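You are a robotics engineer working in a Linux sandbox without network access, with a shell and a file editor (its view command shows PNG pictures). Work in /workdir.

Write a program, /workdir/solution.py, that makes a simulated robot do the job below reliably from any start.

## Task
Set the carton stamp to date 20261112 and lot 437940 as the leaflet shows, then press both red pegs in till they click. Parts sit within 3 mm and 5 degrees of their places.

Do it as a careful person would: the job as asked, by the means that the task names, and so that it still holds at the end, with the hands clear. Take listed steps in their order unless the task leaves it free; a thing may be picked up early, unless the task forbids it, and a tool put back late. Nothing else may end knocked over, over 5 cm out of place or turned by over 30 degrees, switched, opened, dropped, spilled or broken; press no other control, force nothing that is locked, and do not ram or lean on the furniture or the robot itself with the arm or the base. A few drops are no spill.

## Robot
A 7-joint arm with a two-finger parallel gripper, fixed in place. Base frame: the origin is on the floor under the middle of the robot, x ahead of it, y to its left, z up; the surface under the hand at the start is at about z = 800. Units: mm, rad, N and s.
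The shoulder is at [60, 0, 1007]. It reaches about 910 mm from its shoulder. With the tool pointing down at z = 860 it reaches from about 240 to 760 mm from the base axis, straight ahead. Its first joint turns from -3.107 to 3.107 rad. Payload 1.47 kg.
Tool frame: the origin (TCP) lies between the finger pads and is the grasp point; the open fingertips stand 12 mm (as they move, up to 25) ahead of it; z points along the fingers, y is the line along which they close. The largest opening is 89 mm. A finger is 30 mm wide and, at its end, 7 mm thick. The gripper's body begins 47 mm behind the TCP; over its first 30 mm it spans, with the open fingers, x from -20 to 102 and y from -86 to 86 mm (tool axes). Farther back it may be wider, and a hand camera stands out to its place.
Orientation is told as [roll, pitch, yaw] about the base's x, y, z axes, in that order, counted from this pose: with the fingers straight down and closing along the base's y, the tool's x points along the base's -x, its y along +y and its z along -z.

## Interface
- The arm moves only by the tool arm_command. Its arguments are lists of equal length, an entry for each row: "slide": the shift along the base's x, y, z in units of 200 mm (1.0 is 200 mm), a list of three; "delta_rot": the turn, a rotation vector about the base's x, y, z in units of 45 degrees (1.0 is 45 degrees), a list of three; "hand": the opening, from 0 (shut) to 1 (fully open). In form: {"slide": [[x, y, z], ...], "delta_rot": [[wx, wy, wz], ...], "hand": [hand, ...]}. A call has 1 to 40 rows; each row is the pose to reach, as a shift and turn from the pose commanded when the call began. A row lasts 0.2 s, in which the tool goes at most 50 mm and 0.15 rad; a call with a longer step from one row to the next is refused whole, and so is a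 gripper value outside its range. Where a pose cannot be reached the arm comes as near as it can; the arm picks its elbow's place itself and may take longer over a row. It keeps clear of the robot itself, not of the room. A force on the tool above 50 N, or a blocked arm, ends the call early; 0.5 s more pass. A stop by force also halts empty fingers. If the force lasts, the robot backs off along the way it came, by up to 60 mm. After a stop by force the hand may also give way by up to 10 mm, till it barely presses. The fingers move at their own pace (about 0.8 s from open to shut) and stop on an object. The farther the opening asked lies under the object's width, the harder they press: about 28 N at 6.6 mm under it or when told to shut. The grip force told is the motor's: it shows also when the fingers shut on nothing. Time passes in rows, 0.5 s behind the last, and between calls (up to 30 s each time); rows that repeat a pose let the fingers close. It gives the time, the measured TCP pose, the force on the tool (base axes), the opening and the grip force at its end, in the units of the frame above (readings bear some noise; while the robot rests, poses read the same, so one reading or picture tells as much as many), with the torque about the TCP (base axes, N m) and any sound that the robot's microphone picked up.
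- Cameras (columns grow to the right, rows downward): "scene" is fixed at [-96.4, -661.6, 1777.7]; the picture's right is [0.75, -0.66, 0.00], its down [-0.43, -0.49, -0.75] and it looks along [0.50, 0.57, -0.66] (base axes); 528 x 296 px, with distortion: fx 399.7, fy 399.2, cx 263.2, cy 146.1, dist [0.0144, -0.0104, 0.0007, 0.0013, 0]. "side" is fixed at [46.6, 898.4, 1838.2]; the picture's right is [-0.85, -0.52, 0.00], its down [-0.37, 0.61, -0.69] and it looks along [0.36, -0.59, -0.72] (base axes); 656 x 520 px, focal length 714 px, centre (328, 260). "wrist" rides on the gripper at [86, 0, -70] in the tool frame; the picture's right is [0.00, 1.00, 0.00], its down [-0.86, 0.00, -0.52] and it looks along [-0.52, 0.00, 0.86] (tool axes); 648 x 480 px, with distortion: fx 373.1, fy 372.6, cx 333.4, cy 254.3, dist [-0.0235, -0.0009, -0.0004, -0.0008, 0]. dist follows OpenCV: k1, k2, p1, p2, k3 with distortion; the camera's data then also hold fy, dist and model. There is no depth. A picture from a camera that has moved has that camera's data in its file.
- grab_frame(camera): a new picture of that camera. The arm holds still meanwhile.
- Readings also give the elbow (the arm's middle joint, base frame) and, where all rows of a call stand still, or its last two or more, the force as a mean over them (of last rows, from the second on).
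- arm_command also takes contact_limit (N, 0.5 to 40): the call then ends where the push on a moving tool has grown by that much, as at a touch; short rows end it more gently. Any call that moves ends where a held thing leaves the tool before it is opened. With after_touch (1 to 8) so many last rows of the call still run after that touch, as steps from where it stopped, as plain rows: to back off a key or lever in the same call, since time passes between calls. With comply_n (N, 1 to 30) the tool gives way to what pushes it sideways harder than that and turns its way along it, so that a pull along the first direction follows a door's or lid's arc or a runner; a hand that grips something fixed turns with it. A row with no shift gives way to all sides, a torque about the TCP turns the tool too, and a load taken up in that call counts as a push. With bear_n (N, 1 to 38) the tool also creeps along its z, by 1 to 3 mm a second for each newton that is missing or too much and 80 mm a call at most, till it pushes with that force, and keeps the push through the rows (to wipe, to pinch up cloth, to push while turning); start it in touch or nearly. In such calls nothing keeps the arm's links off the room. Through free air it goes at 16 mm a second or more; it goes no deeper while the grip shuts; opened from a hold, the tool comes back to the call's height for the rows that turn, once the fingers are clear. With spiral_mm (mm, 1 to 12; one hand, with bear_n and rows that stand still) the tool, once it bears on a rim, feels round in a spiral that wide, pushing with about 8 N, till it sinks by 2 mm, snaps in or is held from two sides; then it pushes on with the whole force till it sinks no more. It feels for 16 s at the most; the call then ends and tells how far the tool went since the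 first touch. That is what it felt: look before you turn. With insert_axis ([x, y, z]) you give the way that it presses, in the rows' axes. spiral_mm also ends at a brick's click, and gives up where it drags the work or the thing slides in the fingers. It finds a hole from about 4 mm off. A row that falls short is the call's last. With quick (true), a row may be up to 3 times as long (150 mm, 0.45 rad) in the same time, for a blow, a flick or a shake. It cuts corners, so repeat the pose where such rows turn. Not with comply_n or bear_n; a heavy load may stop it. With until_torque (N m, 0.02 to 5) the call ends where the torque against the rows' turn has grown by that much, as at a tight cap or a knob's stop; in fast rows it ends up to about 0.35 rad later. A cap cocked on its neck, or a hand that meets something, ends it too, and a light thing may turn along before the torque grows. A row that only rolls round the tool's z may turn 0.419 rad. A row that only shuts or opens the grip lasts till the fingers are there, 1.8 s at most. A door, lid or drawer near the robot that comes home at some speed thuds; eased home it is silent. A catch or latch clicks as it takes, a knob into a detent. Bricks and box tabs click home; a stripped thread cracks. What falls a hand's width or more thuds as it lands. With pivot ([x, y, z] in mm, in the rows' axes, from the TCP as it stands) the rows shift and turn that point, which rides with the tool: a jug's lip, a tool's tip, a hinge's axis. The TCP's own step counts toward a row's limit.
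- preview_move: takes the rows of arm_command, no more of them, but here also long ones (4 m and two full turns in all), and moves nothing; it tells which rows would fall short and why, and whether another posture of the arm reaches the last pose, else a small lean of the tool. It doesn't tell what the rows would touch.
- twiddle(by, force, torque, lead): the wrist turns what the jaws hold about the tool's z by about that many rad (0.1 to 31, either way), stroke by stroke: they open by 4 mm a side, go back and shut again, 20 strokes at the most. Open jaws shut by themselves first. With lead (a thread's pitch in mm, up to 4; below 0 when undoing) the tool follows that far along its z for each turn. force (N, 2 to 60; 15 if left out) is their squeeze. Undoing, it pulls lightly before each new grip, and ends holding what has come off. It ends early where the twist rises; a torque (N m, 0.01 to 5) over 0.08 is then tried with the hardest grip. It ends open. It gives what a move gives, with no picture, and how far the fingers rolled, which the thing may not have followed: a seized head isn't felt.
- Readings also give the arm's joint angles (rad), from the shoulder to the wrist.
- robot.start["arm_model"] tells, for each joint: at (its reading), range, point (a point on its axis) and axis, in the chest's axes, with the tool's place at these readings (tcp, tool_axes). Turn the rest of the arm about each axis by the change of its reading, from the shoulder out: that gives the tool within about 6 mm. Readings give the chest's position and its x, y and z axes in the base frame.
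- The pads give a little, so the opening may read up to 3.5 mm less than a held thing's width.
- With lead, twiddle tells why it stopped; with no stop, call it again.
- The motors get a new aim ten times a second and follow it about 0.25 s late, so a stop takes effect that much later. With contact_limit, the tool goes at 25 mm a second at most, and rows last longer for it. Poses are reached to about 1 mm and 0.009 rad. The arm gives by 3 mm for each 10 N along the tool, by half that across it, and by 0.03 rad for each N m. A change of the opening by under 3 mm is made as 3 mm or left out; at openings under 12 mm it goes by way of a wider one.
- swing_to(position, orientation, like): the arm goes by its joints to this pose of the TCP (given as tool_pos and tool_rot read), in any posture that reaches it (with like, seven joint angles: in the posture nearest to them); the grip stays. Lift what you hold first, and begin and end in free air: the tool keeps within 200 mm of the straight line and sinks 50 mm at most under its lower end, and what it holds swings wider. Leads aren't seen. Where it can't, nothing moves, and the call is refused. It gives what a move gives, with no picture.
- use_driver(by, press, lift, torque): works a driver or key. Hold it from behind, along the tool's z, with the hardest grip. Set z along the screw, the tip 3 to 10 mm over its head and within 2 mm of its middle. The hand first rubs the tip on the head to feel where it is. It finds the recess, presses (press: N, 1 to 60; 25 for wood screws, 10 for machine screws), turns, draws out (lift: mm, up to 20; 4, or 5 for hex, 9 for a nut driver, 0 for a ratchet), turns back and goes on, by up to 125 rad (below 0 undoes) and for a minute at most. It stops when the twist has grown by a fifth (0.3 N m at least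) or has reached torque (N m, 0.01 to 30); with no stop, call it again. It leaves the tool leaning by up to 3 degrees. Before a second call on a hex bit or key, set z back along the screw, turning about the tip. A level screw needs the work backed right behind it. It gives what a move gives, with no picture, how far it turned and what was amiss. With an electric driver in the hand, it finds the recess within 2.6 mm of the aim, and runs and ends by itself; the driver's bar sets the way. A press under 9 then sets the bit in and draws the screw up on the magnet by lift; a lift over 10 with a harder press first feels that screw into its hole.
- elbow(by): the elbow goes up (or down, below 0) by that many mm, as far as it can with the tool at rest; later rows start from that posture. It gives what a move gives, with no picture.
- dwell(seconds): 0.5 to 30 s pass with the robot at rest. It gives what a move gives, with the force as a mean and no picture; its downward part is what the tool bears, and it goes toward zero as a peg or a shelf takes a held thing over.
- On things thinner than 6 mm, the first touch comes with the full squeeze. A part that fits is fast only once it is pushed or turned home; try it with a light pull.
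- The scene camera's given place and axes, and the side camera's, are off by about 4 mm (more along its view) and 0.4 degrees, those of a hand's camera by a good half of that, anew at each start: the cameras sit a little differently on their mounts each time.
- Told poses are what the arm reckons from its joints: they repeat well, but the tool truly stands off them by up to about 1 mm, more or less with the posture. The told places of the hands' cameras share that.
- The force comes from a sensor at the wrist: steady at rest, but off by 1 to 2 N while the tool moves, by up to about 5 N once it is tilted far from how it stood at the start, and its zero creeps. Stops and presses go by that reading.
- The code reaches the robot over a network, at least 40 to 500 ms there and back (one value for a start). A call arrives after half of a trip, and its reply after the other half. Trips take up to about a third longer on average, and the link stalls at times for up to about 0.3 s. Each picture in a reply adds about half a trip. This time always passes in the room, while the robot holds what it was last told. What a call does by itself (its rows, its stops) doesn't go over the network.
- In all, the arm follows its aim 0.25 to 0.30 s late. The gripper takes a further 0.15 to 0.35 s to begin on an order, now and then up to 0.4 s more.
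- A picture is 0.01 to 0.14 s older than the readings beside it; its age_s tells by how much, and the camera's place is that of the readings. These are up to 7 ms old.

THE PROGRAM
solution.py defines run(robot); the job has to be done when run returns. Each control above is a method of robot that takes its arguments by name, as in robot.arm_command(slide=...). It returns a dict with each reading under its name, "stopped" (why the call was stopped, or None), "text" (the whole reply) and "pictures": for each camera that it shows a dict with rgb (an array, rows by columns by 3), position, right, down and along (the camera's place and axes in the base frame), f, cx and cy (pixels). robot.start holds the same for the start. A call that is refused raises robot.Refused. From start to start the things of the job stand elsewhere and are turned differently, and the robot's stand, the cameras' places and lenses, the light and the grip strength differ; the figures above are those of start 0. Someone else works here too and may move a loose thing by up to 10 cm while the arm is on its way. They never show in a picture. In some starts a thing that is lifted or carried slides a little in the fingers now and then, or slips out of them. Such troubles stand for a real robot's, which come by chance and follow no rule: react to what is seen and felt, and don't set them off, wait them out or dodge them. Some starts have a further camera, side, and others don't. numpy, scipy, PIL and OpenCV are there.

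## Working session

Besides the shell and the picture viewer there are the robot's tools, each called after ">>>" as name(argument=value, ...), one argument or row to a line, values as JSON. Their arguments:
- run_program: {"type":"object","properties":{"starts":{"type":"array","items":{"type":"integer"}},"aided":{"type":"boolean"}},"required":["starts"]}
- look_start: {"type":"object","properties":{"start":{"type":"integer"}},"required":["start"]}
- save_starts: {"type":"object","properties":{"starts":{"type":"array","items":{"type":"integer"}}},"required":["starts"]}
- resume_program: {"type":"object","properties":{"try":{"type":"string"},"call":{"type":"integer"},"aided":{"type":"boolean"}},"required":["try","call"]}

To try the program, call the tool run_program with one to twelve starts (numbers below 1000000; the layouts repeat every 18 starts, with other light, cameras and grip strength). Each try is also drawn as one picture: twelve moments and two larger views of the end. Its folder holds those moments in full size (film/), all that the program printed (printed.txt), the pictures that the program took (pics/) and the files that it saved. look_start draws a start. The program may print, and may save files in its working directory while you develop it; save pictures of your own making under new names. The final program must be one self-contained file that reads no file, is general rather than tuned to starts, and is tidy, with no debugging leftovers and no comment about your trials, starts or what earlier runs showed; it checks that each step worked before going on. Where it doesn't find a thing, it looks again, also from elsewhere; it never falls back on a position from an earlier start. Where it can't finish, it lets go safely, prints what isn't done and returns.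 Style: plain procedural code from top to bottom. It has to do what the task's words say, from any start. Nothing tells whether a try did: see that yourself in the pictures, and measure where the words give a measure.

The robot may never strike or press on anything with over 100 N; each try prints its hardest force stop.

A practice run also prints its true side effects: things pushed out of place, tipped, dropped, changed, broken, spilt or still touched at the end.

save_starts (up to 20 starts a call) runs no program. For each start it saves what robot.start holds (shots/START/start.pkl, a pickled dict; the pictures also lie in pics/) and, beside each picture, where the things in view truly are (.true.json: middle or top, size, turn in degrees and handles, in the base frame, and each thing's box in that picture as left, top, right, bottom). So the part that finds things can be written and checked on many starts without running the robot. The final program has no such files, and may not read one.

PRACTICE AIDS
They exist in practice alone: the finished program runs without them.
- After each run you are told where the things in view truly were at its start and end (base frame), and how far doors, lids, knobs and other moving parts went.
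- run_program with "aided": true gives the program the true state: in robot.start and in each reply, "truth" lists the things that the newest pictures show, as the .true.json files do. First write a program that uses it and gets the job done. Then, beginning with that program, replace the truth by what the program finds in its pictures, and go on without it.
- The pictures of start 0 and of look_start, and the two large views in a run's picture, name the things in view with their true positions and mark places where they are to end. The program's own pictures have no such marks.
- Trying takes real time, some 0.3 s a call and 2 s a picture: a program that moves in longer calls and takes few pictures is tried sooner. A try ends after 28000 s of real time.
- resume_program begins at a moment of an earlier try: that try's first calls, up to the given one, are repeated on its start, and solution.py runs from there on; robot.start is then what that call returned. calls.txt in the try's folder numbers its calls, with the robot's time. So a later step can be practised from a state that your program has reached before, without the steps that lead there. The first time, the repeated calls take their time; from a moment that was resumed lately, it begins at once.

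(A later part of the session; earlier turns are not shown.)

View /workdir/view/a.png

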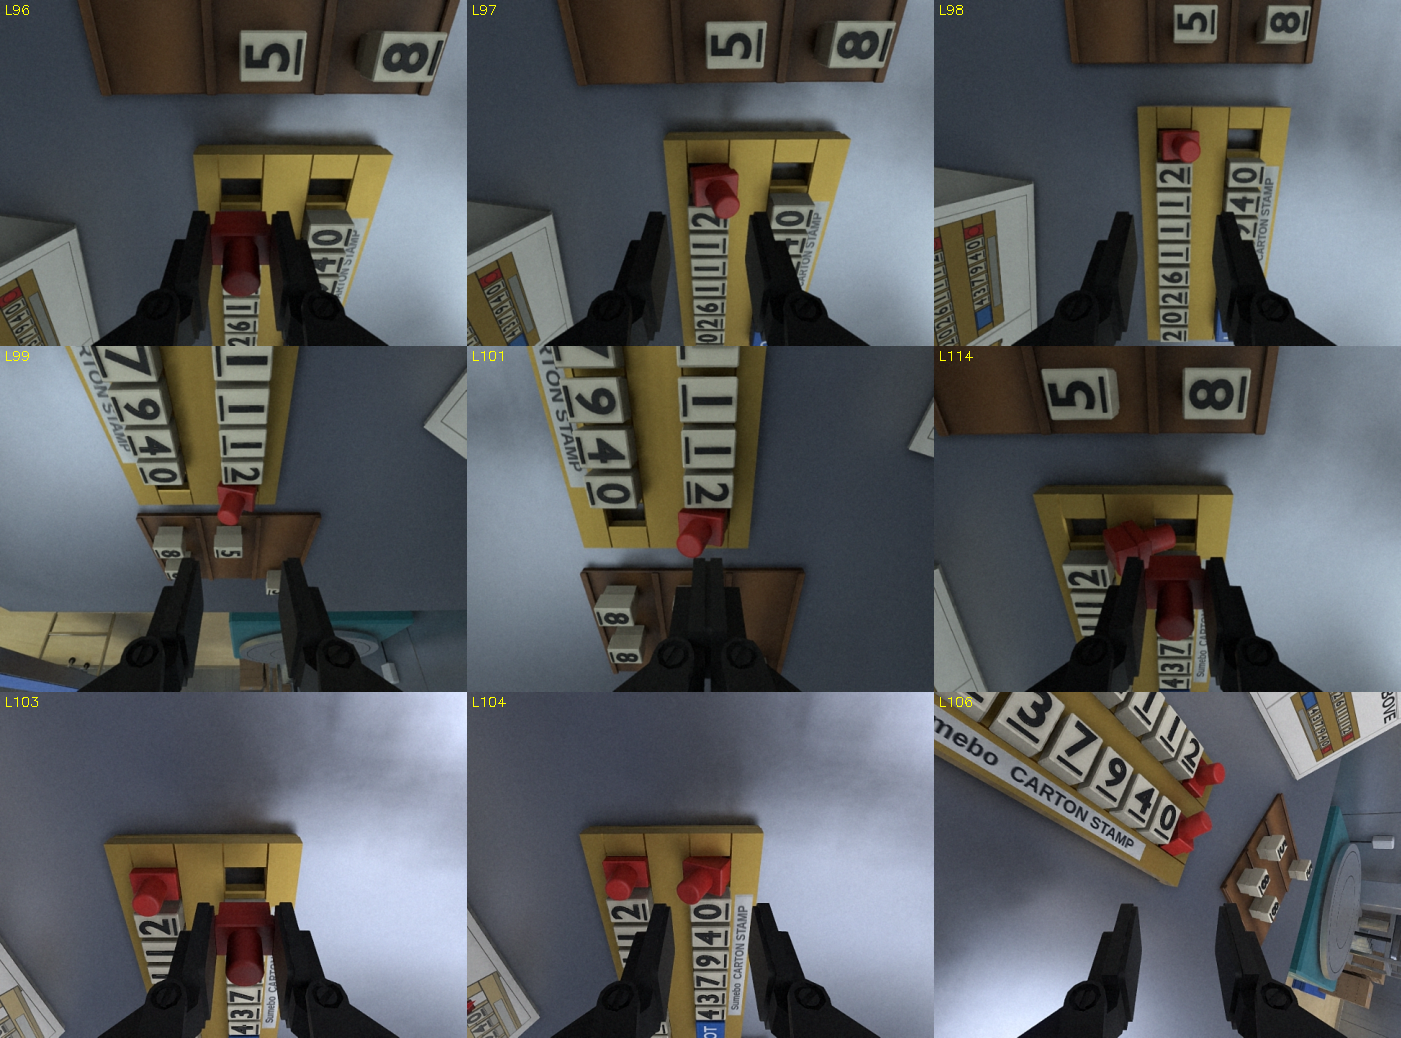

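```bash
cd /workdir && cat src/p3.py
```

```text
# ---------------------------------------------------------------- looking round

def views_of(target, distance, count):
    return [look() for tool in viewpoints(target, distance, count) if travel(tool)]


def overview(bearing, offset):
    """Pictures of a sector of the table, taken from high up along a near and a far arc."""
    spin = np.pi / 2 * np.sign(world.reply['joint angles'][6] or 1)
    near = [(420 + offset, 0.12, turn) for turn in (-0.66, -0.22, 0.22, 0.66)]
    far = [(600 + offset, 0.3, turn) for turn in (0.76, 0.38, 0, -0.38, -0.76)]
    views = []
    for reach, tilt, turn in near + far:
        eye = (pose(world.shoulder * (1, 1, 0), (0, 0, bearing + turn)) @ pose((reach, 0, TABLE + 370), (0, -tilt, 0))
               @ pose(turn=(0, 0, spin - np.pi / 2)) @ pose(turn=(np.pi, 0, 0)))
        tool = eye @ np.linalg.inv(world.mount)
        if inverse(tool)[1][0] and travel(tool):
            views.append(look())
    return views


def bearing_of(where):
    return np.arctan2(where[1, 3] - world.shoulder[1], where[0, 3] - world.shoulder[0])


def survey():
    """Finds the frame, the furniture and the parts, and learns how the wrist camera sits."""
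    fixed = [make_view(picture) for name, picture in world.robot.start['pictures'].items() if name != 'wrist']
    guess = find_frame(fixed)
    set_opening(14)
    for bearing in ([bearing_of(guess)] if guess is not None else []) + [0.2, 1.2, -0.8]:
        views = overview(bearing, 0)
        found = find_frame(views)
        if found is not None:
            break
    else:
        raise Stuck('the stamp frame was not found')
    if abs(bearing_of(found) - bearing) > 0.25:
        views = overview(bearing_of(found), 0)
    world.frame = new_thing('frame', found)
    balance_colours(views)
    refine(world.frame, views, (5, 5, 0, 0, 0, 0.03), (9, 7, 5, 4, 3, 2), calibrate=True)
    find_furniture(views)
    close = views_of(middle(world.frame), 235, 4)
    share = refine(world.frame, views + close, (3, 3, 0, 0, 0, 0.02), (7, 5, 4, 3, 2, 1.5), calibrate=True)
    log('frame', world.frame.pose[:2, 3].round(1), round(share, 2), world.camera_error[:3, 3].round(1), world.cream.round(2))  #D
    notice(views + close)
    feet = [middle(part) for part in world.parts if part.known] + list(place(world.frame.pose, corners(SHAPES['frame'][0])))
    world.worktop = cv2.convexHull(np.float32(feet)[:, :2].copy())
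    log('parts', ' '.join(f"{p.digit or p.kind}{'' if p.sure else '?'}" for p in world.parts))  #D


def move_seated_parts():
    for part in world.parts:
        if part.pocket:
            part.pose = world.frame.pose @ part.seat


def track_frame(view, spread=(2, 2, 0, 0, 0, 0.02)):
    """Follows the frame in a view; False if it isn't where it was, True also if little of it shows."""
    before = world.frame.pose
    if len(find_edges(view, world.frame, 2)[0]) < 110:
        return True
    share = refine(world.frame, [view], spread, (8, 5, 3, 2, 1.5))
    world.frame_share = share  #D
    if share < 0.42:
        log('frame lost', round(share, 2))  #D
        world.frame.pose = before
        return False
    move_seated_parts()
    return True


def find_frame_again():
    for attempt in range(3):
        views = overview(bearing_of(world.frame.pose), 0) if attempt else views_of(middle(world.frame), 330, 3)
        found = find_frame(views)
        if found is not None:
            world.frame.pose = found
            move_seated_parts()
            if refine(world.frame, views, (5, 5, 0, 0, 0, 0.03), (9, 7, 5, 4, 3, 2, 1.5)) > 0.42:
                move_seated_parts()
                notice(views)
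                return
    raise Stuck('the stamp frame was not found again')


def observe(views):
    """Takes in new views; False if the frame had to be looked for, which moves the arm."""
    if all([track_frame(view) for view in views]):
        notice(views)
        return True
    find_frame_again()
    return False


def examine(part):
    """Looks at a part from several sides to learn how it lies; drops it from the list if it is none."""
    point = middle(part)
    log('examine', part.kind, part.digit, point.round())  #D
    part.sure = part.examined = False
    views = views_of(point, 200, 4)
    observe(views)
    for other in sorted(loose_parts(), key=lambda other: length(middle(other) - point)):
        spot = middle(other)
        if not other.sure and length(spot - point) < 35 and not identify(other, views):
            log('not identified', other.kind, spot.round())  #D
            forget(other)
            world.bare.append(spot)


def look_around(point):
    """Looks for a part that has left its place."""
    world.bare = []
    set_opening(14)
    observe(views_of(point * (1, 1, 0) + (0, 0, TABLE + 15), 310, 3))


def find_part(kind, digit):
    """A loose part that is, or may turn out to be, the one wanted; looks for it where none is known."""
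    def distance(part):
        return length(middle(part) - middle(world.frame))

    searches = [(0, 0), (0.2, -40), (-0.2, 30), (1.0, 0), (-1.0, 0)]
    for _ in range(40):
        loose = sorted([part for part in loose_parts() if part.kind == kind],
                       key=lambda part: (part.failures, not part.sure, lean(part.pose) > 0.5, distance(part)))
        wanted = [part for part in loose if part.known and part.digit == digit]
        unread = [part for part in loose if part.known and part.digit is None]
        vague = [part for part in loose if not part.known]
        part = (wanted or unread or vague or [None])[0]
        if part and part.sure:
            return part
        if part:
            examine(part)
        elif searches:
            log('SEARCH', kind, digit)  #D
            turn, offset = searches.pop(0)
            world.bare = []
            set_opening(14)
            observe(overview(bearing_of(world.frame.pose) + turn, offset))
        else:
            break
    raise Stuck(f'no {kind} {digit or ""} was found')


# ---------------------------------------------------------------- handling parts

def still_holding():
    """Whether the part is in the fingers; if it has fallen, looks where it went."""
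    if world.reply['grip_width'] > 14:
        return True
    log('LOST', world.held.digit, world.tool[:3, 3].round(), world.reply['stopped'])  #D
    point = middle(world.held)
    forget(world.held)
    world.held = None
    follow([withdrawn(world.tool, max(world.tool[2, 3] + 20, TABLE + 120))])
    look_around(point)
    return False


def take(thing, grasp):
    """Checks a thing from above, goes down round it and grips it; False if that didn't work."""
    if not travel(raised(thing.pose @ grasp.pose, HOVER)):
        return False
    view, point = look(), middle(thing)
    if not observe([view]):
        return False
    if all(thing is not other for other in things()):
        log('changed')  #D
        look_around(point)
        return False
    if thing is not world.frame:
        before = thing.pose  #D
        share = refine(thing, [view], (2, 2, 0, 0, 0, 0.08), (6, 4, 3, 2, 1.5))
        log('take', thing.digit or thing.kind, round(share, 2), thing.sure, (thing.pose[:3, 3] - before[:3, 3]).round(1), middle(thing).round(), 'lean', round(np.degrees(lean(thing.pose @ grasp.pose @ DOWN))), 'open', round(grasp.opening))  #D
        if share < 0.4 or not thing.sure:
            examine(thing)
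            return False
    tool = thing.pose @ grasp.pose
    if clearance(tool, hand_points(grasp.width, grasp.opening - grasp.width), height_map(thing, -1.5)) < -1:
        log('no room')  #D
        return False
    world.opening = grasp.opening
    above = raised(tool, 30)
    follow([raised(tool, world.tool[2, 3] - tool[2, 3]), above], 20)
    settle(above)
    if follow([tool], 5, contact_limit=7):
        set_opening(0)
        if abs(world.reply['grip_width'] - grasp.width) < 2:
            return True
        log('bad width', world.reply['grip_width'])  #D
        set_opening(grasp.opening)
    follow([withdrawn(world.tool, world.tool[2, 3] + HOVER)], 15)
    if thing is not world.frame:
        doubt(thing, point)
    look_around(point)
    return False


def pick_up(part, grasp):
    if not take(part, grasp):
        return False
    view = look()
    planned = part.pose @ grasp.pose
    off = np.linalg.inv(world.tool) @ planned
    world.grip = pose(off[:3, 3] * (1, 0, 1), turn_between(np.eye(4), off) * (0, 1, 0)) @ np.linalg.inv(grasp.pose)
    part.pose, part.sightings = world.tool @ world.grip, []
    before = part.pose  #D
    share = refine(part, [view], (1, 1, 0, 0, 0, 0), (5, 3, 2, 1.5))
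    log('gripped', round(share, 2), (np.linalg.inv(world.tool) @ part.pose - np.linalg.inv(world.tool) @ before)[:3, 3].round(1), off[:3, 3].round(1), np.degrees(turn_between(np.eye(4), off)).round(1), world.reply['grip_width'])  #D
    keep('A', part=part.pose, nominal=before, kind=part.kind, digit=part.digit, tool=world.tool)  #D
    world.held, world.grip, world.grip_share = part, np.linalg.inv(world.tool) @ part.pose, share
    follow([raised(world.tool, 12), raised(world.tool, HOVER)], 15)
    return still_holding()


def measure_grip(view):
    """Fits how the part sits in the fingers where it has slid or turned; False if no fit is good."""
    part, fits = world.held, []
    before = part.pose
    keep('B', part=part.pose, kind=part.kind, digit=part.digit, tool=world.tool)  #D
    share = refine(part, [view], (1, 0.5, 0, 0, 0, 0), (5, 3, 2, 1.5), world.tool)
    moved = length(part.pose[:3, 3] - before[:3, 3])
    log('grip', round(share, 2), round(world.grip_share, 2), round(moved, 1))  #D
    if moved < 0.9 and share > 0.7 * world.grip_share:
        world.grip = np.linalg.inv(world.tool) @ part.pose
        return True
    part.pose = before
    pivot = pose(middle(part)) @ pose(-world.tool[:3, 3]) @ world.tool
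    relative = np.linalg.inv(pivot) @ part.pose
    for across, along, angle in product((0, -4, 4), (0, 4, -4), (0, -0.2, 0.2, -0.45, 0.45)):
        part.pose = pivot @ pose((across, 0, along), (0, angle, 0)) @ relative
        fits.append((refine(part, [view], (1.5, 0.7, 1, 0.015, 0.06, 0.015), (8, 5, 3, 2, 1.5), world.tool), part.pose))
    best, part.pose = max(fits, key=lambda fit: fit[0])
    change = np.linalg.inv(pivot) @ part.pose @ np.linalg.inv(relative)  #D
    log('SLID', round(best, 2), change[:3, 3].round(1), np.degrees(turn_between(np.eye(4), change)).round(1))  #D
    if best > 0.4 and (moved > 0.9 or best > share + 0.25):
        world.grip, world.grip_share = np.linalg.inv(world.tool) @ part.pose, best
    part.pose = world.tool @ world.grip
    return best > 0.4


def let_go():
    world.held = None
    set_opening(world.reply['grip_width'] + RELEASE)
    follow([raised(world.tool, 15), withdrawn(world.tool, world.tool[2, 3] + HOVER)], 15)


def present_grasp():
    return [Record(pose=np.linalg.inv(world.grip), width=world.reply['grip_width'], cost=0)]


def set_down(part, target=None):
    """Puts the held part on the bare table, upright if it can."""
    for attempt in range(4):
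        if target is None:
            plan = choose(part, present_grasp(), *resting_places(part))
            if not plan:
                break
            target = plan.target
        arrived = travel(raised(target @ np.linalg.inv(world.grip), HOVER))
        if not still_holding():
            return
        view = look()
        measured = measure_grip(view)
        notice([view])
        tool = target @ np.linalg.inv(world.grip)
        heights = height_map(part, -1.5)
        free = clearance(target, surface_points(part.boxes[1], 5), heights) > -4
        if arrived and free and clearance(tool, hand_points(world.reply['grip_width'], RELEASE), heights) > -1.5:
            follow([raised(tool, HOVER - 5), raised(tool, 25)], 15)
            follow([raised(tool, -2 if measured else -12)], 4, contact_limit=4)
            log('down', (world.tool[:3, 3] - tool[:3, 3]).round(1), world.reply['force'], 'lean', round(np.degrees(lean(tool @ DOWN))), round(np.degrees(lean(target))))  #D
            if not still_holding():
                return
            let_go()
            part.pose = raised(part.pose, target[2, 3] - part.pose[2, 3])
            part.sure = part.examined = measured and (part.kind == 'peg' or bool(part.digit) or lean(target) > 0.5)
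            return
        target = None
    raise Stuck('no free place was found to put a part down')


def sits_in(part, pocket, views, proud=0.0):
    """Whether the views show the part in its pocket, square and no higher than it may stand."""
    expected = part.pose
    share = refine(part, views, (1, 1, 1.5, 0.03, 0.03, 0.05), (6, 4, 3, 2, 1.5))
    offset = place(np.linalg.inv(pocket_pose(pocket)), [middle(part)])[0] - (0, 0, 15)
    turned = length(turn_between(expected, part.pose))
    log('sits', round(share, 2), offset.round(1), round(np.degrees(turned), 1))  #D
    return share > 0.4 and length(offset[:2]) < 2.2 and -2.5 < offset[2] < 2.5 + 1.5 * proud and turned < 0.08


def insert(part, pocket):
    """Sets the held part into its pocket; where that fails, it is put on the table."""
    proud = PEG_TRAVEL * (part.kind == 'peg')
    for attempt in range(5):
        targets = pocket_targets(part, pocket)
        plan = choose(part, present_grasp(), raised(targets, 3), [0] * len(targets))
        if not plan:
            log('no insertion')  #D
            break
        seat = np.linalg.inv(world.frame.pose) @ raised(plan.target, -3)
        arrived = travel(raised(world.frame.pose @ seat @ np.linalg.inv(world.grip), HOVER - SEAT))
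        if not still_holding():
            return False
        view = look()
        if not measure_grip(view):
            break
        before = world.frame.pose
        if not track_frame(view, (2, 2, 1, 0.003, 0.003, 0.02)):
            find_frame_again()
            if not world.held or not still_holding():
                return False
            continue
        log('frame', round(world.frame_share, 2), (world.frame.pose[:3, 3] - before[:3, 3]).round(1))  #D
        tool = world.frame.pose @ seat @ np.linalg.inv(world.grip)
        world.frame.pose = levelled(world.frame.pose)
        if not arrived or clearance(raised(tool, 3), hand_points(28, RELEASE), height_map(part, -1.5)) < -1.5:
            log('no room in')  #D
            continue
        above = raised(tool, RIM - SEAT + 5)
        follow([raised(tool, world.tool[2, 3] - tool[2, 3]), above], 15)
        settle(above)
        rest = world.reply['force'][2]
        local = lambda: (world.frame.pose[:3, :3].T @ (world.tool[:3, 3] - tool[:3, 3])).round(1)  #D
        at = local()  #D
        follow([raised(tool, -1.5)], 2.5, contact_limit=6)
        log('in', pocket, at, local(), world.reply['force'], 'lean', round(np.degrees(lean(tool @ DOWN))), extra_text())  #D
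        for limit, rows, search in ((2 + proud, 9, {}), (ON_RIM, 2, {'spiral_mm': 2 + attempt})):
            if world.tool[2, 3] - tool[2, 3] > limit:
                note(world.robot.arm_command(slide=[[0, 0, 0]] * rows, delta_rot=[[0, 0, 0]] * rows, hand=[0] * rows,
                                             bear_n=8, insert_axis=[0, 0, -1], **search))
                log('spiral' if search else 'bear', local(), world.reply['force'], extra_text())  #D
        gap = world.tool[2, 3] - tool[2, 3]
        ease_off(rest)
        if not still_holding():
            return False
        if gap < ON_RIM:
            let_go()
            part.pocket, part.seat = pocket, raised(seat, np.clip(gap, 0, proud))
            view = look()
            found = observe([view])
            move_seated_parts()
            if not found or sits_in(part, pocket, [view], proud) or check_again(part, pocket, proud):
                move_seated_parts()
                return True
            doubt(part, middle(part))
            return False
        follow([raised(world.tool, 15), raised(tool, HOVER - SEAT)], 10)
    if still_holding():
        set_down(part)
    return False


def check_again(part, pocket, proud):
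    views = views_of(middle(part), 210, 3)
    observe(views)
    move_seated_parts()
    return sits_in(part, pocket, views, proud)


def levelled(where):
    return pose(where[:3, 3] * (1, 1, 0) + (0, 0, TABLE), (0, 0, np.arctan2(where[1, 0], where[0, 0])))


def pockets_in_reach(shift, pockets):
    grasps = pose((0, 0, 22), [(0, angle, 0) for angle in np.radians(np.arange(-30, 31, 10))]) @ DOWN @ pose((0, 0, -25))
    grasps = np.vstack([grasps, pose(turn=(0, 0, np.pi)) @ grasps])
    tools = pose(shift) @ np.array([pocket_pose(pocket) for pocket in pockets])[:, None] @ grasps
    return within_reach(tools, -3)[1].reshape(len(pockets), -1).any(1).all()


def slide_frame(shift):
    """Slides the frame over the table by its LOT block."""
    grasps = usable_grasps(world.frame)
    if grasps and take(world.frame, min(grasps, key=lambda grasp: grasp.cost)):
        start = world.tool
        follow([pose(shift) @ start], 3, contact_limit=30)
        log('dragged', shift.round(1), (world.tool[:3, 3] - start[:3, 3]).round(1), world.reply['force'])  #D
        before = world.frame.pose
        world.frame.pose = levelled(pose(world.tool[:3, 3] - start[:3, 3]) @ before)
        move_seated_parts()
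        let_go()
        observe(views_of(middle(world.frame), 260, 2))
        world.frame_shift = world.frame_shift + world.frame.pose[:3, 3] - before[:3, 3]


def draw_frame_near(pockets):
    """Where some pockets are out of reach, slides the frame closer, as little as will do."""
    for attempt in range(4):
        if pockets_in_reach((0, 0, 0), pockets):
            return
        inward = pose(turn=(0, 0, bearing_of(world.frame.pose)))
        shifts = [(inward @ pose(turn=(0, 0, angle)))[:3, 0] * -far for far in range(10, 130, 5) for angle in (0, 0.5, -0.5)]
        shifts = [shift * (1 + 8 / length(shift)) for shift in shifts if pockets_in_reach(shift, pockets)][:9]
        rim = np.array(along_rectangle(-126, 126, -63, 63, 3, 4))[:, :3]
        heights = height_map(world.frame)
        heights[heights == heights[tuple(to_cells(middle(world.frame))[::-1])]] = TABLE
        free = [shift for shift in shifts if clearance(pose(shift) @ world.frame.pose, rim, heights) > 0]
        if shifts:
            slide_frame((free or shifts)[0])
    raise Stuck('the frame is out of reach')


def over_frame(part, margin):
    return (abs(place(np.linalg.inv(world.frame.pose), [middle(part)])[0, :2]) < (122 + margin, 59 + margin)).all()


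def clear_away(part):
    """Moves a part to a free place and rights it as far as one grasp can; False if it can't be taken."""
    plan = choose(part, usable_grasps(part), *resting_places(part))
    if plan and pick_up(part, plan.grasp):
        set_down(part, plan.target)
    return bool(plan)


def fill(pocket, kind, digit, open_pockets):
    """Gets the right part into one pocket, by way of the table where it lies badly."""
    for attempt in range(18):
        draw_frame_near(open_pockets)
        unclear = [part for part in loose_parts() if over_frame(part, 15) and not part.sure]
        if unclear:
            examine(unclear[0])
            continue
        fallen = [part for part in loose_parts() if over_frame(part, 0)]
        part = fallen[0] if fallen else find_part(kind, digit)
        part.failures += 0.1
        plan = None
        if (part.kind, part.digit) == (kind, digit) and lean(part.pose) < 0.7:
            targets = pocket_targets(part, pocket)
            grasps = [grasp for grasp in usable_grasps(part) if grasp.lengthwise]
            plan = choose(part, grasps, targets, [0] * len(targets), 0.15)
        if plan:
            if pick_up(part, plan.grasp) and insert(part, pocket):
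                return part
        elif not clear_away(part):
            log('BLOCKED', part.digit, middle(part).round())  #D
            part.failures += 1
            near = sorted([other for other in loose_parts() if other is not part and (other.digit or '?') not in SPARES
                           and length(middle(other) - middle(part)) < 120],
                          key=lambda other: length(middle(other) - middle(part)))
            if not near or not near[0].sure:
                examine((near or [part])[0])
            elif not any(clear_away(other) for other in near if other.sure):
                examine(part)
    raise Stuck(f'the {kind} {digit or ""} could not be set in')


def press_home(peg):
    """Pushes on the peg's knob with the shut fingers, a little harder each time, till it clicks."""
    leans = np.radians([0, -10, 10, -20, 20, -30, 30])
    pushes = [Record(pose=pose((0, 0, 40 + 6 * abs(np.sin(angle))), (0, 0, yaw)) @ pose(turn=(0, angle, 0)) @ DOWN
                     @ pose((0, 0, -fingertip(0))), width=0, cost=0) for yaw in np.arange(0, 6.2, np.pi / 2)
              for angle in leans]
    proud = peg.seat[2, 3] - SEAT
    for attempt in range(3):
        for push in pushes:
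            push.cost = 0.1 * length(turn_between(world.tool, peg.pose @ push.pose))
        plan = choose(peg, pushes, peg.pose[None], [0])
        if not plan:
            break
        set_opening(0)
        if not travel(raised(plan.target @ plan.grasp.pose, 30)) or not observe([look()]):
            continue
        tool = peg.pose @ plan.grasp.pose
        follow([raised(tool, 30), raised(tool, 5)], 12)
        rest, home = np.array(world.reply['force']), False
        for _ in range(24):
            force, off = length(world.reply['force'] - rest), (world.tool - tool)[:3, 3]
            home = any(sound in world.reply['text'] for sound in ('snap', 'click')) or force > 25 and off[2] < 1.5 - proud
            if home or world.reply['stopped'] or force > 43:
                break
            step = np.r_[0.6 * (off[:2].clip(-1, 1) - off[:2]), -np.clip((46 - force) / 5, 1.5, 3.5)]
            note(world.robot.arm_command(slide=np.outer((0.5, 1), step / 200).tolist(), delta_rot=[[0, 0, 0]] * 2,
                                         hand=[0, 0]))
            log('press', (world.tool[:3, 3] - tool[:3, 3]).round(1), round(proud, 1), world.reply['force'], extra_text())  #D
        ease_off(rest[2])
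        follow([raised(world.tool, 15), withdrawn(world.tool, world.tool[2, 3] + HOVER)], 15)
        if home:
            peg.seat = raised(peg.seat, -proud)
            move_seated_parts()
            return
    raise Stuck('a peg did not click')


def unseated(parts):
    """Those of the parts that fresh pictures of the frame don't show in their pockets."""
    views = views_of(middle(world.frame), 250, 3)
    if not observe(views):
        views = views_of(middle(world.frame), 250, 3)
    wrong = []
    for part in parts:
        digit, turned, _ = face_reading(part, views) if part.digit else (None, False, 0)
        if turned or digit not in (None, part.digit) or not sits_in(part, part.pocket, views):
            wrong.append(part)
        move_seated_parts()
    return wrong


def retire():
    """Leaves nothing in the fingers and takes the hand up and away from the work."""
    if world.held:
        part = world.held
        try:
            set_down(part)
        except Stuck:
            follow([raised(world.tool, TABLE - middle(part)[2])], 3, contact_limit=4)
    if world.opening == 0 and world.reply['grip_width'] > 14:
        let_go()
    follow([withdrawn(world.tool, TABLE + 200)])


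def begin(robot):
    vars(world).update(robot=robot, frame=None, leaflet=None, furniture=[], parts=[], bare=[], held=None, opening=89,
                       edges={}, hands={}, grasps={}, frame_shift=np.zeros(3), camera_error=np.eye(4), cream=np.array([0, 0.07]),
                       templates=digit_templates(), random=np.random.default_rng(0))
    world.looks = 0  #D
    note(robot.start)
    read_arm_model(robot.start)
    world.mount = np.linalg.inv(world.tool) @ make_view(robot.start['pictures']['wrist']).pose


def run(robot):
    robot = recorded(robot)  #D
    begin(robot)
    digits = {(DATE_ROW, index): digit for index, digit in enumerate(DATE)}
    digits.update({(LOT_ROW, index + 2): digit for index, digit in enumerate(LOT)})
    locks = [(DATE_ROW, 8), (LOT_ROW, 8)]
    done = {}
    try:
        survey()
        for check in range(3):
            for pocket, digit in digits.items():
                if pocket not in done:
                    done[pocket] = fill(pocket, 'block', digit, [key for key in [*digits, *locks] if key not in done])
            wrong = unseated(list(done.values()))
            if not wrong:
                break
            for part in wrong:
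                log('UNSEATED', part.pocket)  #D
                del done[part.pocket]
                doubt(part, middle(part))
        else:
            raise Stuck('some blocks do not stay in their pockets')
        for pocket in locks:
            peg = fill(pocket, 'peg', None, [key for key in locks if key not in done])
            press_home(peg)
            done[pocket] = peg
        for attempt in range(3):
            if length(world.frame_shift) > 4:
                slide_frame(-world.frame_shift)
        for part in unseated(list(done.values())):
            del done[part.pocket]
    except (Stuck, robot.Refused) as problem:
        print('Stopped:', problem)
    retire()
    missing = [f"{'date' if row == DATE_ROW else 'lot'} {index + 1}" for row, index in [*digits, *locks]
               if (row, index) not in done]
    if missing:
        print('Not done, by row and pocket:', ', '.join(missing))
    else:
        print(f'The stamp is set to date {DATE} and lot {LOT}, and both pegs have clicked.')
```

```bash
cd /workdir && cat src/p2.py
```

```text
# ---------------------------------------------------------------- the arm

def read_arm_model(start):
    model, chest = start['arm_model'], np.array(start['chest position'])
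    axes = np.array(model['axis'])
    world.arm = Record(at=np.array(model['at']), axes=axes / length(axes)[:, None], points=model['point'] + chest,
                       tool=pose(model['tcp'] + chest, Rotation.from_matrix(np.transpose(model['tool_axes'])).as_rotvec()))
    world.shoulder = world.arm.points[0]


def forward(joints):
    """Tool poses for rows of joint angles, with the joints' axes and points."""
    arm, moved = world.arm, np.tile(np.eye(4), (len(joints), 1, 1))
    axes, points = [], []
    for angles, at, axis, point in zip(joints.T, arm.at, arm.axes, arm.points):
        axes.append(moved[:, :3, :3] @ axis)
        points.append(place(moved, [point])[:, 0])
        moved = moved @ pose(point, np.outer(angles - at, axis)) @ pose(-point)
    return moved @ arm.tool, np.stack(axes, 1), np.stack(points, 1)


def inverse(tools, slack=0):
    """Joint angles with the elbow up for tool poses, and which poses are within easy reach, or slack mm past it."""
    tools = np.reshape(tools, (-1, 4, 4))
    wrist = tools[:, :3, 3] - 200 * tools[:, :3, 2] - world.shoulder
    joints = np.tile([0, 0.4, 0, 1.5, 0, 1.1, 0], (len(tools), 1))
    joints[:, 0] = np.arctan2(wrist[:, 1], wrist[:, 0])
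    joints[:, 6] = joints[:, 0] - np.arctan2(tools[:, 1, 1], tools[:, 0, 1]) - np.pi / 2
    free = [0, 1, 3, 4, 5, 6]
    for _ in range(14):
        reached, axes, points = forward(joints)
        miss = np.c_[tools[:, :3, 3] - reached[:, :3, 3], 200 * turn_between(reached, tools)]
        slopes = np.concatenate([np.cross(axes, reached[:, None, :3, 3] - points), 200 * axes], 2)[:, free]
        step = np.linalg.solve(slopes @ slopes.transpose(0, 2, 1) + 40 * np.eye(6), slopes @ miss[..., None])[..., 0]
        joints[:, free] += step / np.maximum(1, abs(step).max(1, keepdims=True) / 0.6)
        joints[:, :6] = np.clip(joints[:, :6], [-2.5, -1, 0, 0.3, -2.2, 0.1], [2.5, 1.9, 0, 2.95, 2.2, 2.6])
    joints[:, 6] = (joints[:, 6] + np.pi) % (2 * np.pi) - np.pi
    stretch = length(points[:, 5] - points[:, 0])
    bent = (stretch < 641 + slack) & (joints[:, 5] > 0.3 - slack / 100) & (abs(joints[:, 6]) < 2.7 + slack / 100)
    return joints, bent & (length(miss) < 1)


def within_reach(tools, slack=0):
    """Like inverse, but the poses also have to be reached from straight above."""
    tools = np.reshape(tools, (-1, 4, 4))
    joints, easy = inverse(np.vstack([tools, raised(tools, HOVER)]), slack)
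    return joints[:len(tools)], easy[:len(tools)] & easy[len(tools):]


def note(reply):
    world.reply = reply
    world.tool = pose(reply['tool_pos'], Rotation.from_euler('xyz', reply['tool_rot']).as_rotvec()) @ DOWN
    if world.held:
        world.held.pose = world.tool @ world.grip


def look():
    view = make_view(world.robot.grab_frame(camera='wrist')['pictures']['wrist'])
    world.tool = view.pose @ np.linalg.inv(world.mount)
    view.fingers = finger_shape(world.tool, world.reply['grip_width'])
    if world.held:
        world.held.pose = world.tool @ world.grip
    world.looks += 1  #D
    return view


def between(start, end, step):
    """Poses from after start to end, at most step mm and 0.14 rad apart."""
    shift, turn = end[:3, 3] - start[:3, 3], turn_between(start, end)
    count = int(max(length(shift) / step, length(turn) / 0.14)) + 1
    shares = np.arange(1, count + 1)[:, None] / count
    return list(pose(start[:3, 3] + shares * shift, shares * turn) @ pose(-start[:3, 3]) @ start)


def follow(way, step=40, **options):
    """Moves along straight lines through the poses; False if the tool was stopped or fell short."""
    base = world.tool
    rows = [row for start, end in zip([base] + list(way), way) for row in between(start, end, step)]
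    rows = np.array(rows + rows[-1:] * (step > 15))
    for first in range(0, len(rows), 40):
        part = rows[first:first + 40]
        note(world.robot.arm_command(slide=((part[:, :3, 3] - base[:3, 3]) / 200).tolist(),
                                     delta_rot=(turn_between(base, part) / (np.pi / 4)).tolist(),
                                     hand=[world.opening / 89] * len(part), **options))
        base = part[-1]
        if world.reply['stopped'] or length(world.tool[:3, 3] - base[:3, 3]) > 5:
            log('SHORT', world.reply['stopped'], (world.tool[:3, 3] - base[:3, 3]).round(1), world.reply['force'], world.reply['joint angles'])  #D
            return False
    return True


def settle(goal):
    """Takes out what the tool still stands off a pose."""
    for _ in range(2):
        if length(world.tool[:2, 3] - goal[:2, 3]) > 0.4 or length(turn_between(world.tool, goal)) > 0.012:
            follow([goal])


def ease_off(rest):
    """Lifts the aim till the tool barely presses; the arm is springy, so the tool itself stays."""
    for _ in range(4):
        push = world.reply['force'][2] - rest
        if push > 2.5:
            follow([raised(world.tool, 0.4 * push)], 5)


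def set_opening(opening):
    world.opening = opening
    note(world.robot.arm_command(slide=[[0, 0, 0]], delta_rot=[[0, 0, 0]], hand=[opening / 89]))


# ---------------------------------------------------------------- keeping clear

def to_cells(points):
    return np.round((points[..., :2] - MAP_CORNER) / MAP_CELL).astype(np.int32)


def height_map(without=None, grow=0):
    """The top of everything on the table but one thing, grown or shrunk sideways.

    Of the frame, only the LOT block can be left out.
    """
    heights = np.full(MAP_SIZE[::-1], TABLE + 2, np.float32)
    solids = [place(thing.pose, corners(box + [[-0.8], [0.8]])) for thing in world.furniture + things()
              for box in (thing.boxes if thing is not without else thing.boxes[:thing.kind == 'frame'])]
    for points in sorted(solids, key=lambda points: points[:, 2].max()):
        cv2.fillConvexPoly(heights, cv2.convexHull(to_cells(points)), float(points[:, 2].max()))
    return (cv2.dilate if grow > 0 else cv2.erode)(heights, disc(abs(grow) / MAP_CELL))


def surface_points(box, spacing):
    grid = np.array(list(product(*[np.linspace(low, high, int((high - low) / spacing) + 2) for low, high in zip(*box)])))
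    return grid[((grid == box[0]) | (grid == box[1])).any(1)]


def hand_points(opening, gap=0):
    """Points on the gripper, its camera and the wrist, in the tool's frame, as the fingers open by a gap."""
    key = round(opening), round(gap)
    if key not in world.hands:
        spread = 52 + (opening + gap) / 2
        body = np.array([[(-25, -spread, -80), (25, spread, -45)], [(-25, -54, -150), (40, 54, -45)],
                         [(-60, -20, -121), (-25, 20, -78)], [(40, -19, -101), (111, 19, -63)],
                         [(-42, -42, -190), (42, 42, -150)], [(-62, -62, -310), (62, 62, -190)]], float)
        fingers = np.vstack([finger_shape(None, width).boxes for width in (opening - 3, opening + gap)])
        world.hands[key] = np.vstack([surface_points(box, 5) for box in fingers]
                                     + [surface_points(box, 11) for box in body[:4]]
                                     + [surface_points(box, 22) for box in body[4:]])
    return world.hands[key]


def clearance(tools, points, heights):
    """The least height of the tool's points over what is under them."""
    points = place(tools, points)
    cells = to_cells(points).clip(0, np.array(MAP_SIZE) - 1)
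    return (points[..., 2] - heights[cells[..., 1], cells[..., 0]]).min()


def withdrawn(tool, level):
    """The pose raised to a level, and drawn toward the robot as far as its reach asks."""
    if level <= tool[2, 3]:
        return tool
    inward = (world.shoulder - tool[:3, 3]) * (1, 1, 0)
    options = pose(np.outer(np.arange(0, 200, 10), inward / length(inward))) @ raised(tool, level - tool[2, 3])
    return options[inverse(options)[1].argmax()]


def joint_way(start, end):
    return forward(np.linspace(start, end, int(abs(end - start).max() / 0.03) + 2))[0]


def travel(goal):
    """Goes to a pose in free air, as high over the table as the way needs; False if it isn't reached.

    The empty hand swings, which also sets the elbow right; a held part is carried low and slowly.
    """
    heights = height_map(world.held, 12)
    points = hand_points(max(world.opening, world.reply['grip_width']))
    if world.held:
        points = np.vstack([points] + [place(world.grip, surface_points(box, 8)) for box in world.held.boxes])
    lowest = min(world.tool[2, 3], goal[2, 3])
    for lift in (0, 15, 35, 60, 90, 130, 180, 240, 310):
        start, end = withdrawn(world.tool, lowest + lift), withdrawn(goal, lowest + lift)
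        joints = inverse([start, end])[0]
        if world.held:
            way = joint_way(*joints)
            way[:, 2, 3] = np.linspace(start[2, 3], end[2, 3], len(way))
            if clearance(way, points, heights) > 6:
                gaps = np.maximum(length(np.diff(way[:, :3, 3], axis=0)) / 28,
                                  length(turn_between(way[:-1], way[1:])) / 0.135).cumsum()
                marks = np.searchsorted(gaps, np.arange(0.8, gaps[-1], 0.8))
                return follow([start] * (start is not world.tool) + list(way[marks]) + [end, goal], 35)
        elif start is world.tool or clearance(joint_way(*joints), points, heights) > 8:
            if start is not world.tool:
                follow([start])
            if clearance(joint_way(np.array(world.reply['joint angles']), joints[1]), points, heights) > 8:
                turn = Rotation.from_matrix((end @ DOWN)[:3, :3]).as_euler('xyz')
                note(world.robot.swing_to(position=end[:3, 3].tolist(), orientation=turn.tolist(), like=joints[1].tolist()))
                if world.reply['stopped'] or length(world.tool[:3, 3] - end[:3, 3]) > 6:
                    log('SWING SHORT', world.reply['text'])  #D
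                    return False
                return end is goal or follow([goal])
    log('NO WAY', world.tool[:3, 3].round(), goal[:3, 3].round())  #D
    return False


# ---------------------------------------------------------------- planning grasps

def all_grasps(kind):
    """Ways to hold a thing by its head: the tool's pose in the thing's frame, the width, a cost."""
    if kind in world.grasps:
        return world.grasps[kind]
    head = SHAPES[kind][1]
    size = head[1] - head[0]
    filling = head[0] + size * list(product(np.arange(0.05, 1, 0.1), repeat=3))
    grasps = []
    for quarter, angle in product(range(4), np.radians(np.arange(-180, 180, 10))):
        aimed = pose(head.mean(0), (0, 0, quarter * np.pi / 2)) @ pose(turn=(0, angle, 0)) @ DOWN
        local = place(np.linalg.inv(aimed), filling)
        width, face = size[1 - quarter % 2], size[2] * size[quarter % 2]
        for side, depth in product((0, -4.5, 4.5, -9, 9), (-3.5, -1, 1.3, 3.5, 6, 9)):
            area = face * np.mean((abs(local[:, 0] - side) < 14) & (local[:, 2] < depth))
            if area > min(100, 0.55 * face):
                cost = 2 * max(0, 1 - area / min(face, 230)) + 0.015 * abs(side)
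                grasps.append(Record(pose=aimed @ pose((side, 0, depth - fingertip(width))), width=width,
                                     lengthwise=quarter % 2 == 0, cost=cost))
    world.grasps[kind] = grasps
    return grasps


def usable_grasps(thing):
    """The grasps that the hand can take a thing with where it is, each with its opening and cost."""
    grasps = all_grasps(thing.kind)
    tools = thing.pose @ np.array([grasp.pose for grasp in grasps])
    upper = np.nonzero((lean(tools @ DOWN) < 1.12) & (abs(tools[:, 2, 1]) < 0.7))[0]
    joints, easy = within_reach(tools[upper])
    tight, roomy = height_map(thing), height_map(thing, 3)
    usable = []
    for index, angles in zip(upper[easy], joints[easy]):
        grasp, tool = grasps[index], tools[index]
        cost = grasp.cost + 1.5 * lean(tool @ DOWN) + 0.08 * abs(angles[6] - world.reply['joint angles'][6])
        cost += max(0, abs(angles[6]) - 2.3)
        for gap, heights, extra in ((13, roomy, 0), (9, roomy, 0.4), (7, tight, 1.2)):
            if clearance(tool, hand_points(grasp.width, gap), heights) > 0.5:
                usable.append(Record(**{**vars(grasp), 'cost': cost + extra}, opening=grasp.width + gap))
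                break
    return usable


def choose(thing, grasps, targets, target_costs, seen_from=0):
    """The cheapest pair of a grasp and a target pose where the hand can let go; None if there is none.

    A plan made beforehand keeps margins, which a thing that is already held may use up.
    """
    if not len(grasps) or not len(targets):
        return None
    tools = targets[:, None] @ np.array([grasp.pose for grasp in grasps])
    leans = lean(tools @ DOWN)
    costs = np.array(target_costs)[:, None] + [grasp.cost for grasp in grasps] + 1.5 * leans
    costs += seen_from * (tools[..., :3, 0] @ world.frame.pose[:3, 0] < 0)
    rows, columns = np.nonzero((leans < 1.12) & (abs(tools[..., 2, 1]) < 0.3))
    order = np.argsort(costs[rows, columns])
    heights, slack = (height_map(thing, -1.5), 3) if thing is world.held else (height_map(thing), -3)
    for first in range(0, min(len(order), 20000), 250):
        chunk = order[first:first + 250]
        for index in chunk[within_reach(tools[rows[chunk], columns[chunk]], slack)[1]]:
            grasp, target = grasps[columns[index]], targets[rows[index]]
            if clearance(target @ grasp.pose, hand_points(grasp.width, RELEASE), heights) > 0.3:
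                return Record(grasp=grasp, target=target)
    return None


def pocket_targets(part, pocket):
    """The poses in which a part may sit in a pocket: a peg fits either way round."""
    return pocket_pose(pocket) @ pose(turn=[(0, 0, 0), (0, 0, np.pi)][:1 + (part.kind == 'peg')])


def resting_places(part):
    """Poses on the bare table for a part, with costs: upright, else lying, else on its head as it is.

    A lying part is laid across the arm's reach, with room behind its head for the leaning hand that rights it.
    """
    room = cv2.distanceTransform((height_map(part) < TABLE + 3).astype(np.uint8), cv2.DIST_L2, 5) * MAP_CELL
    upright, lying, inverted = [], [], []
    for spot in np.array(list(product(np.arange(-100, 800, 30.0), np.arange(-700, 700, 30.0), [TABLE]))):
        x, y, _ = spot - world.shoulder
        reach, free = np.hypot(x, y), room[tuple(to_cells(spot)[::-1])]
        if 350 < reach < 670 and free > 40 and cv2.pointPolygonTest(world.worktop, spot[:2].tolist(), False) > 0:
            cost = (length(spot - middle(part)) + length(spot - world.frame.pose[:3, 3])) / 700
            cost += abs(reach - 510) / 300 + max(0, 75 - free) / 35 + part.failures * world.random.random()
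            upright.append((cost, pose(spot)))
            inverted.append((cost + 20 + reach / 50, raised(pose(spot), 30) @ DOWN))
            for yaw in (-1.6, -1.3, -1.0, 1.0, 1.3, 1.6):
                laid = pose(spot, (0, 0, np.arctan2(y, x) + yaw)) @ pose(turn=(0, -np.pi / 2, 0))
                behind = room[tuple(to_cells(place(laid, [(0, 0, 70)])[0])[::-1])]
                lying.append((cost + 10 + abs(abs(yaw) - 1.3) + abs(reach - 530) / 100 + max(0, 90 - behind) / 10, laid))
    options = []
    for cost, spot in sorted(upright, key=itemgetter(0))[:16]:
        turned = spot @ pose(turn=np.outer(np.arange(0, 6.2, np.pi / 6), (0, 0, 1)))
        options += zip(cost + 0.2 * length(turn_between(turned, world.frame.pose)), turned)
    for (cost, laid), quarter in product(sorted(lying, key=itemgetter(0))[:60 * (lean(part.pose) > 0.8)], range(4)):
        options.append((cost, raised(laid, part.boxes[1, 1, quarter % 2]) @ pose((0, 0, -15), (0, 0, quarter * np.pi / 2))))
    for (cost, spot), eighth in product(sorted(inverted, key=itemgetter(0))[:16 * (lean(part.pose) > 2.4)], range(8)):
        options.append((cost, spot @ pose(turn=(0, 0, eighth * np.pi / 4))))
    return np.array([target for _, target in options]), [cost for cost, _ in options]


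def viewpoints(target, distance, count):
    """Tool poses whose camera sees a point past the fingers, from as many sides as can be reached."""
    options = [(heading, tilt, spin, far) for heading in np.arange(0, 6.2, np.pi / 6) for tilt in (0.2, 0.5, 0.8)
               for spin in (0, np.pi / 2, -np.pi / 2, np.pi) for far in (distance, distance * 1.35)]
    eyes = np.array([pose(target, (0, 0, heading)) @ pose(turn=(0, tilt, 0)) @ pose((0, 0, far), (0, 0, spin))
                     @ pose(turn=(np.pi - 0.15, 0, 0)) for heading, tilt, spin, far in options])
    tools = eyes @ np.linalg.inv(world.mount)
    joints, easy = inverse(tools)
    heights, points = height_map(world.held, 15), hand_points(45)
    easy &= lean(tools @ DOWN) < 0.9
    easy[easy] = [clearance(tool, points, heights) > 45 for tool in tools[easy]]
    merit = np.array([-0.3 * (far > distance) + 0.1 * tilt for _, tilt, _, far in options])
    sights = (eyes[:, :3, 3] - target) / length(eyes[:, :3, 3] - target)[:, None]
    apart, last, chosen = -1.5 * np.arccos(sights[:, 2]), np.array(world.reply['joint angles']), []
    while easy.any() and len(chosen) < count:
        best = np.where(easy, apart + merit - 0.08 * abs(joints - last).max(1), -99).argmax()
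        angles = length(sights - sights[best]) + 0.12 * length(turn_between(eyes[best], eyes))
        apart, last = np.minimum(apart, angles) if chosen else angles, joints[best]
        easy[best] = False
        chosen.append(tools[best])
    return chosen
```

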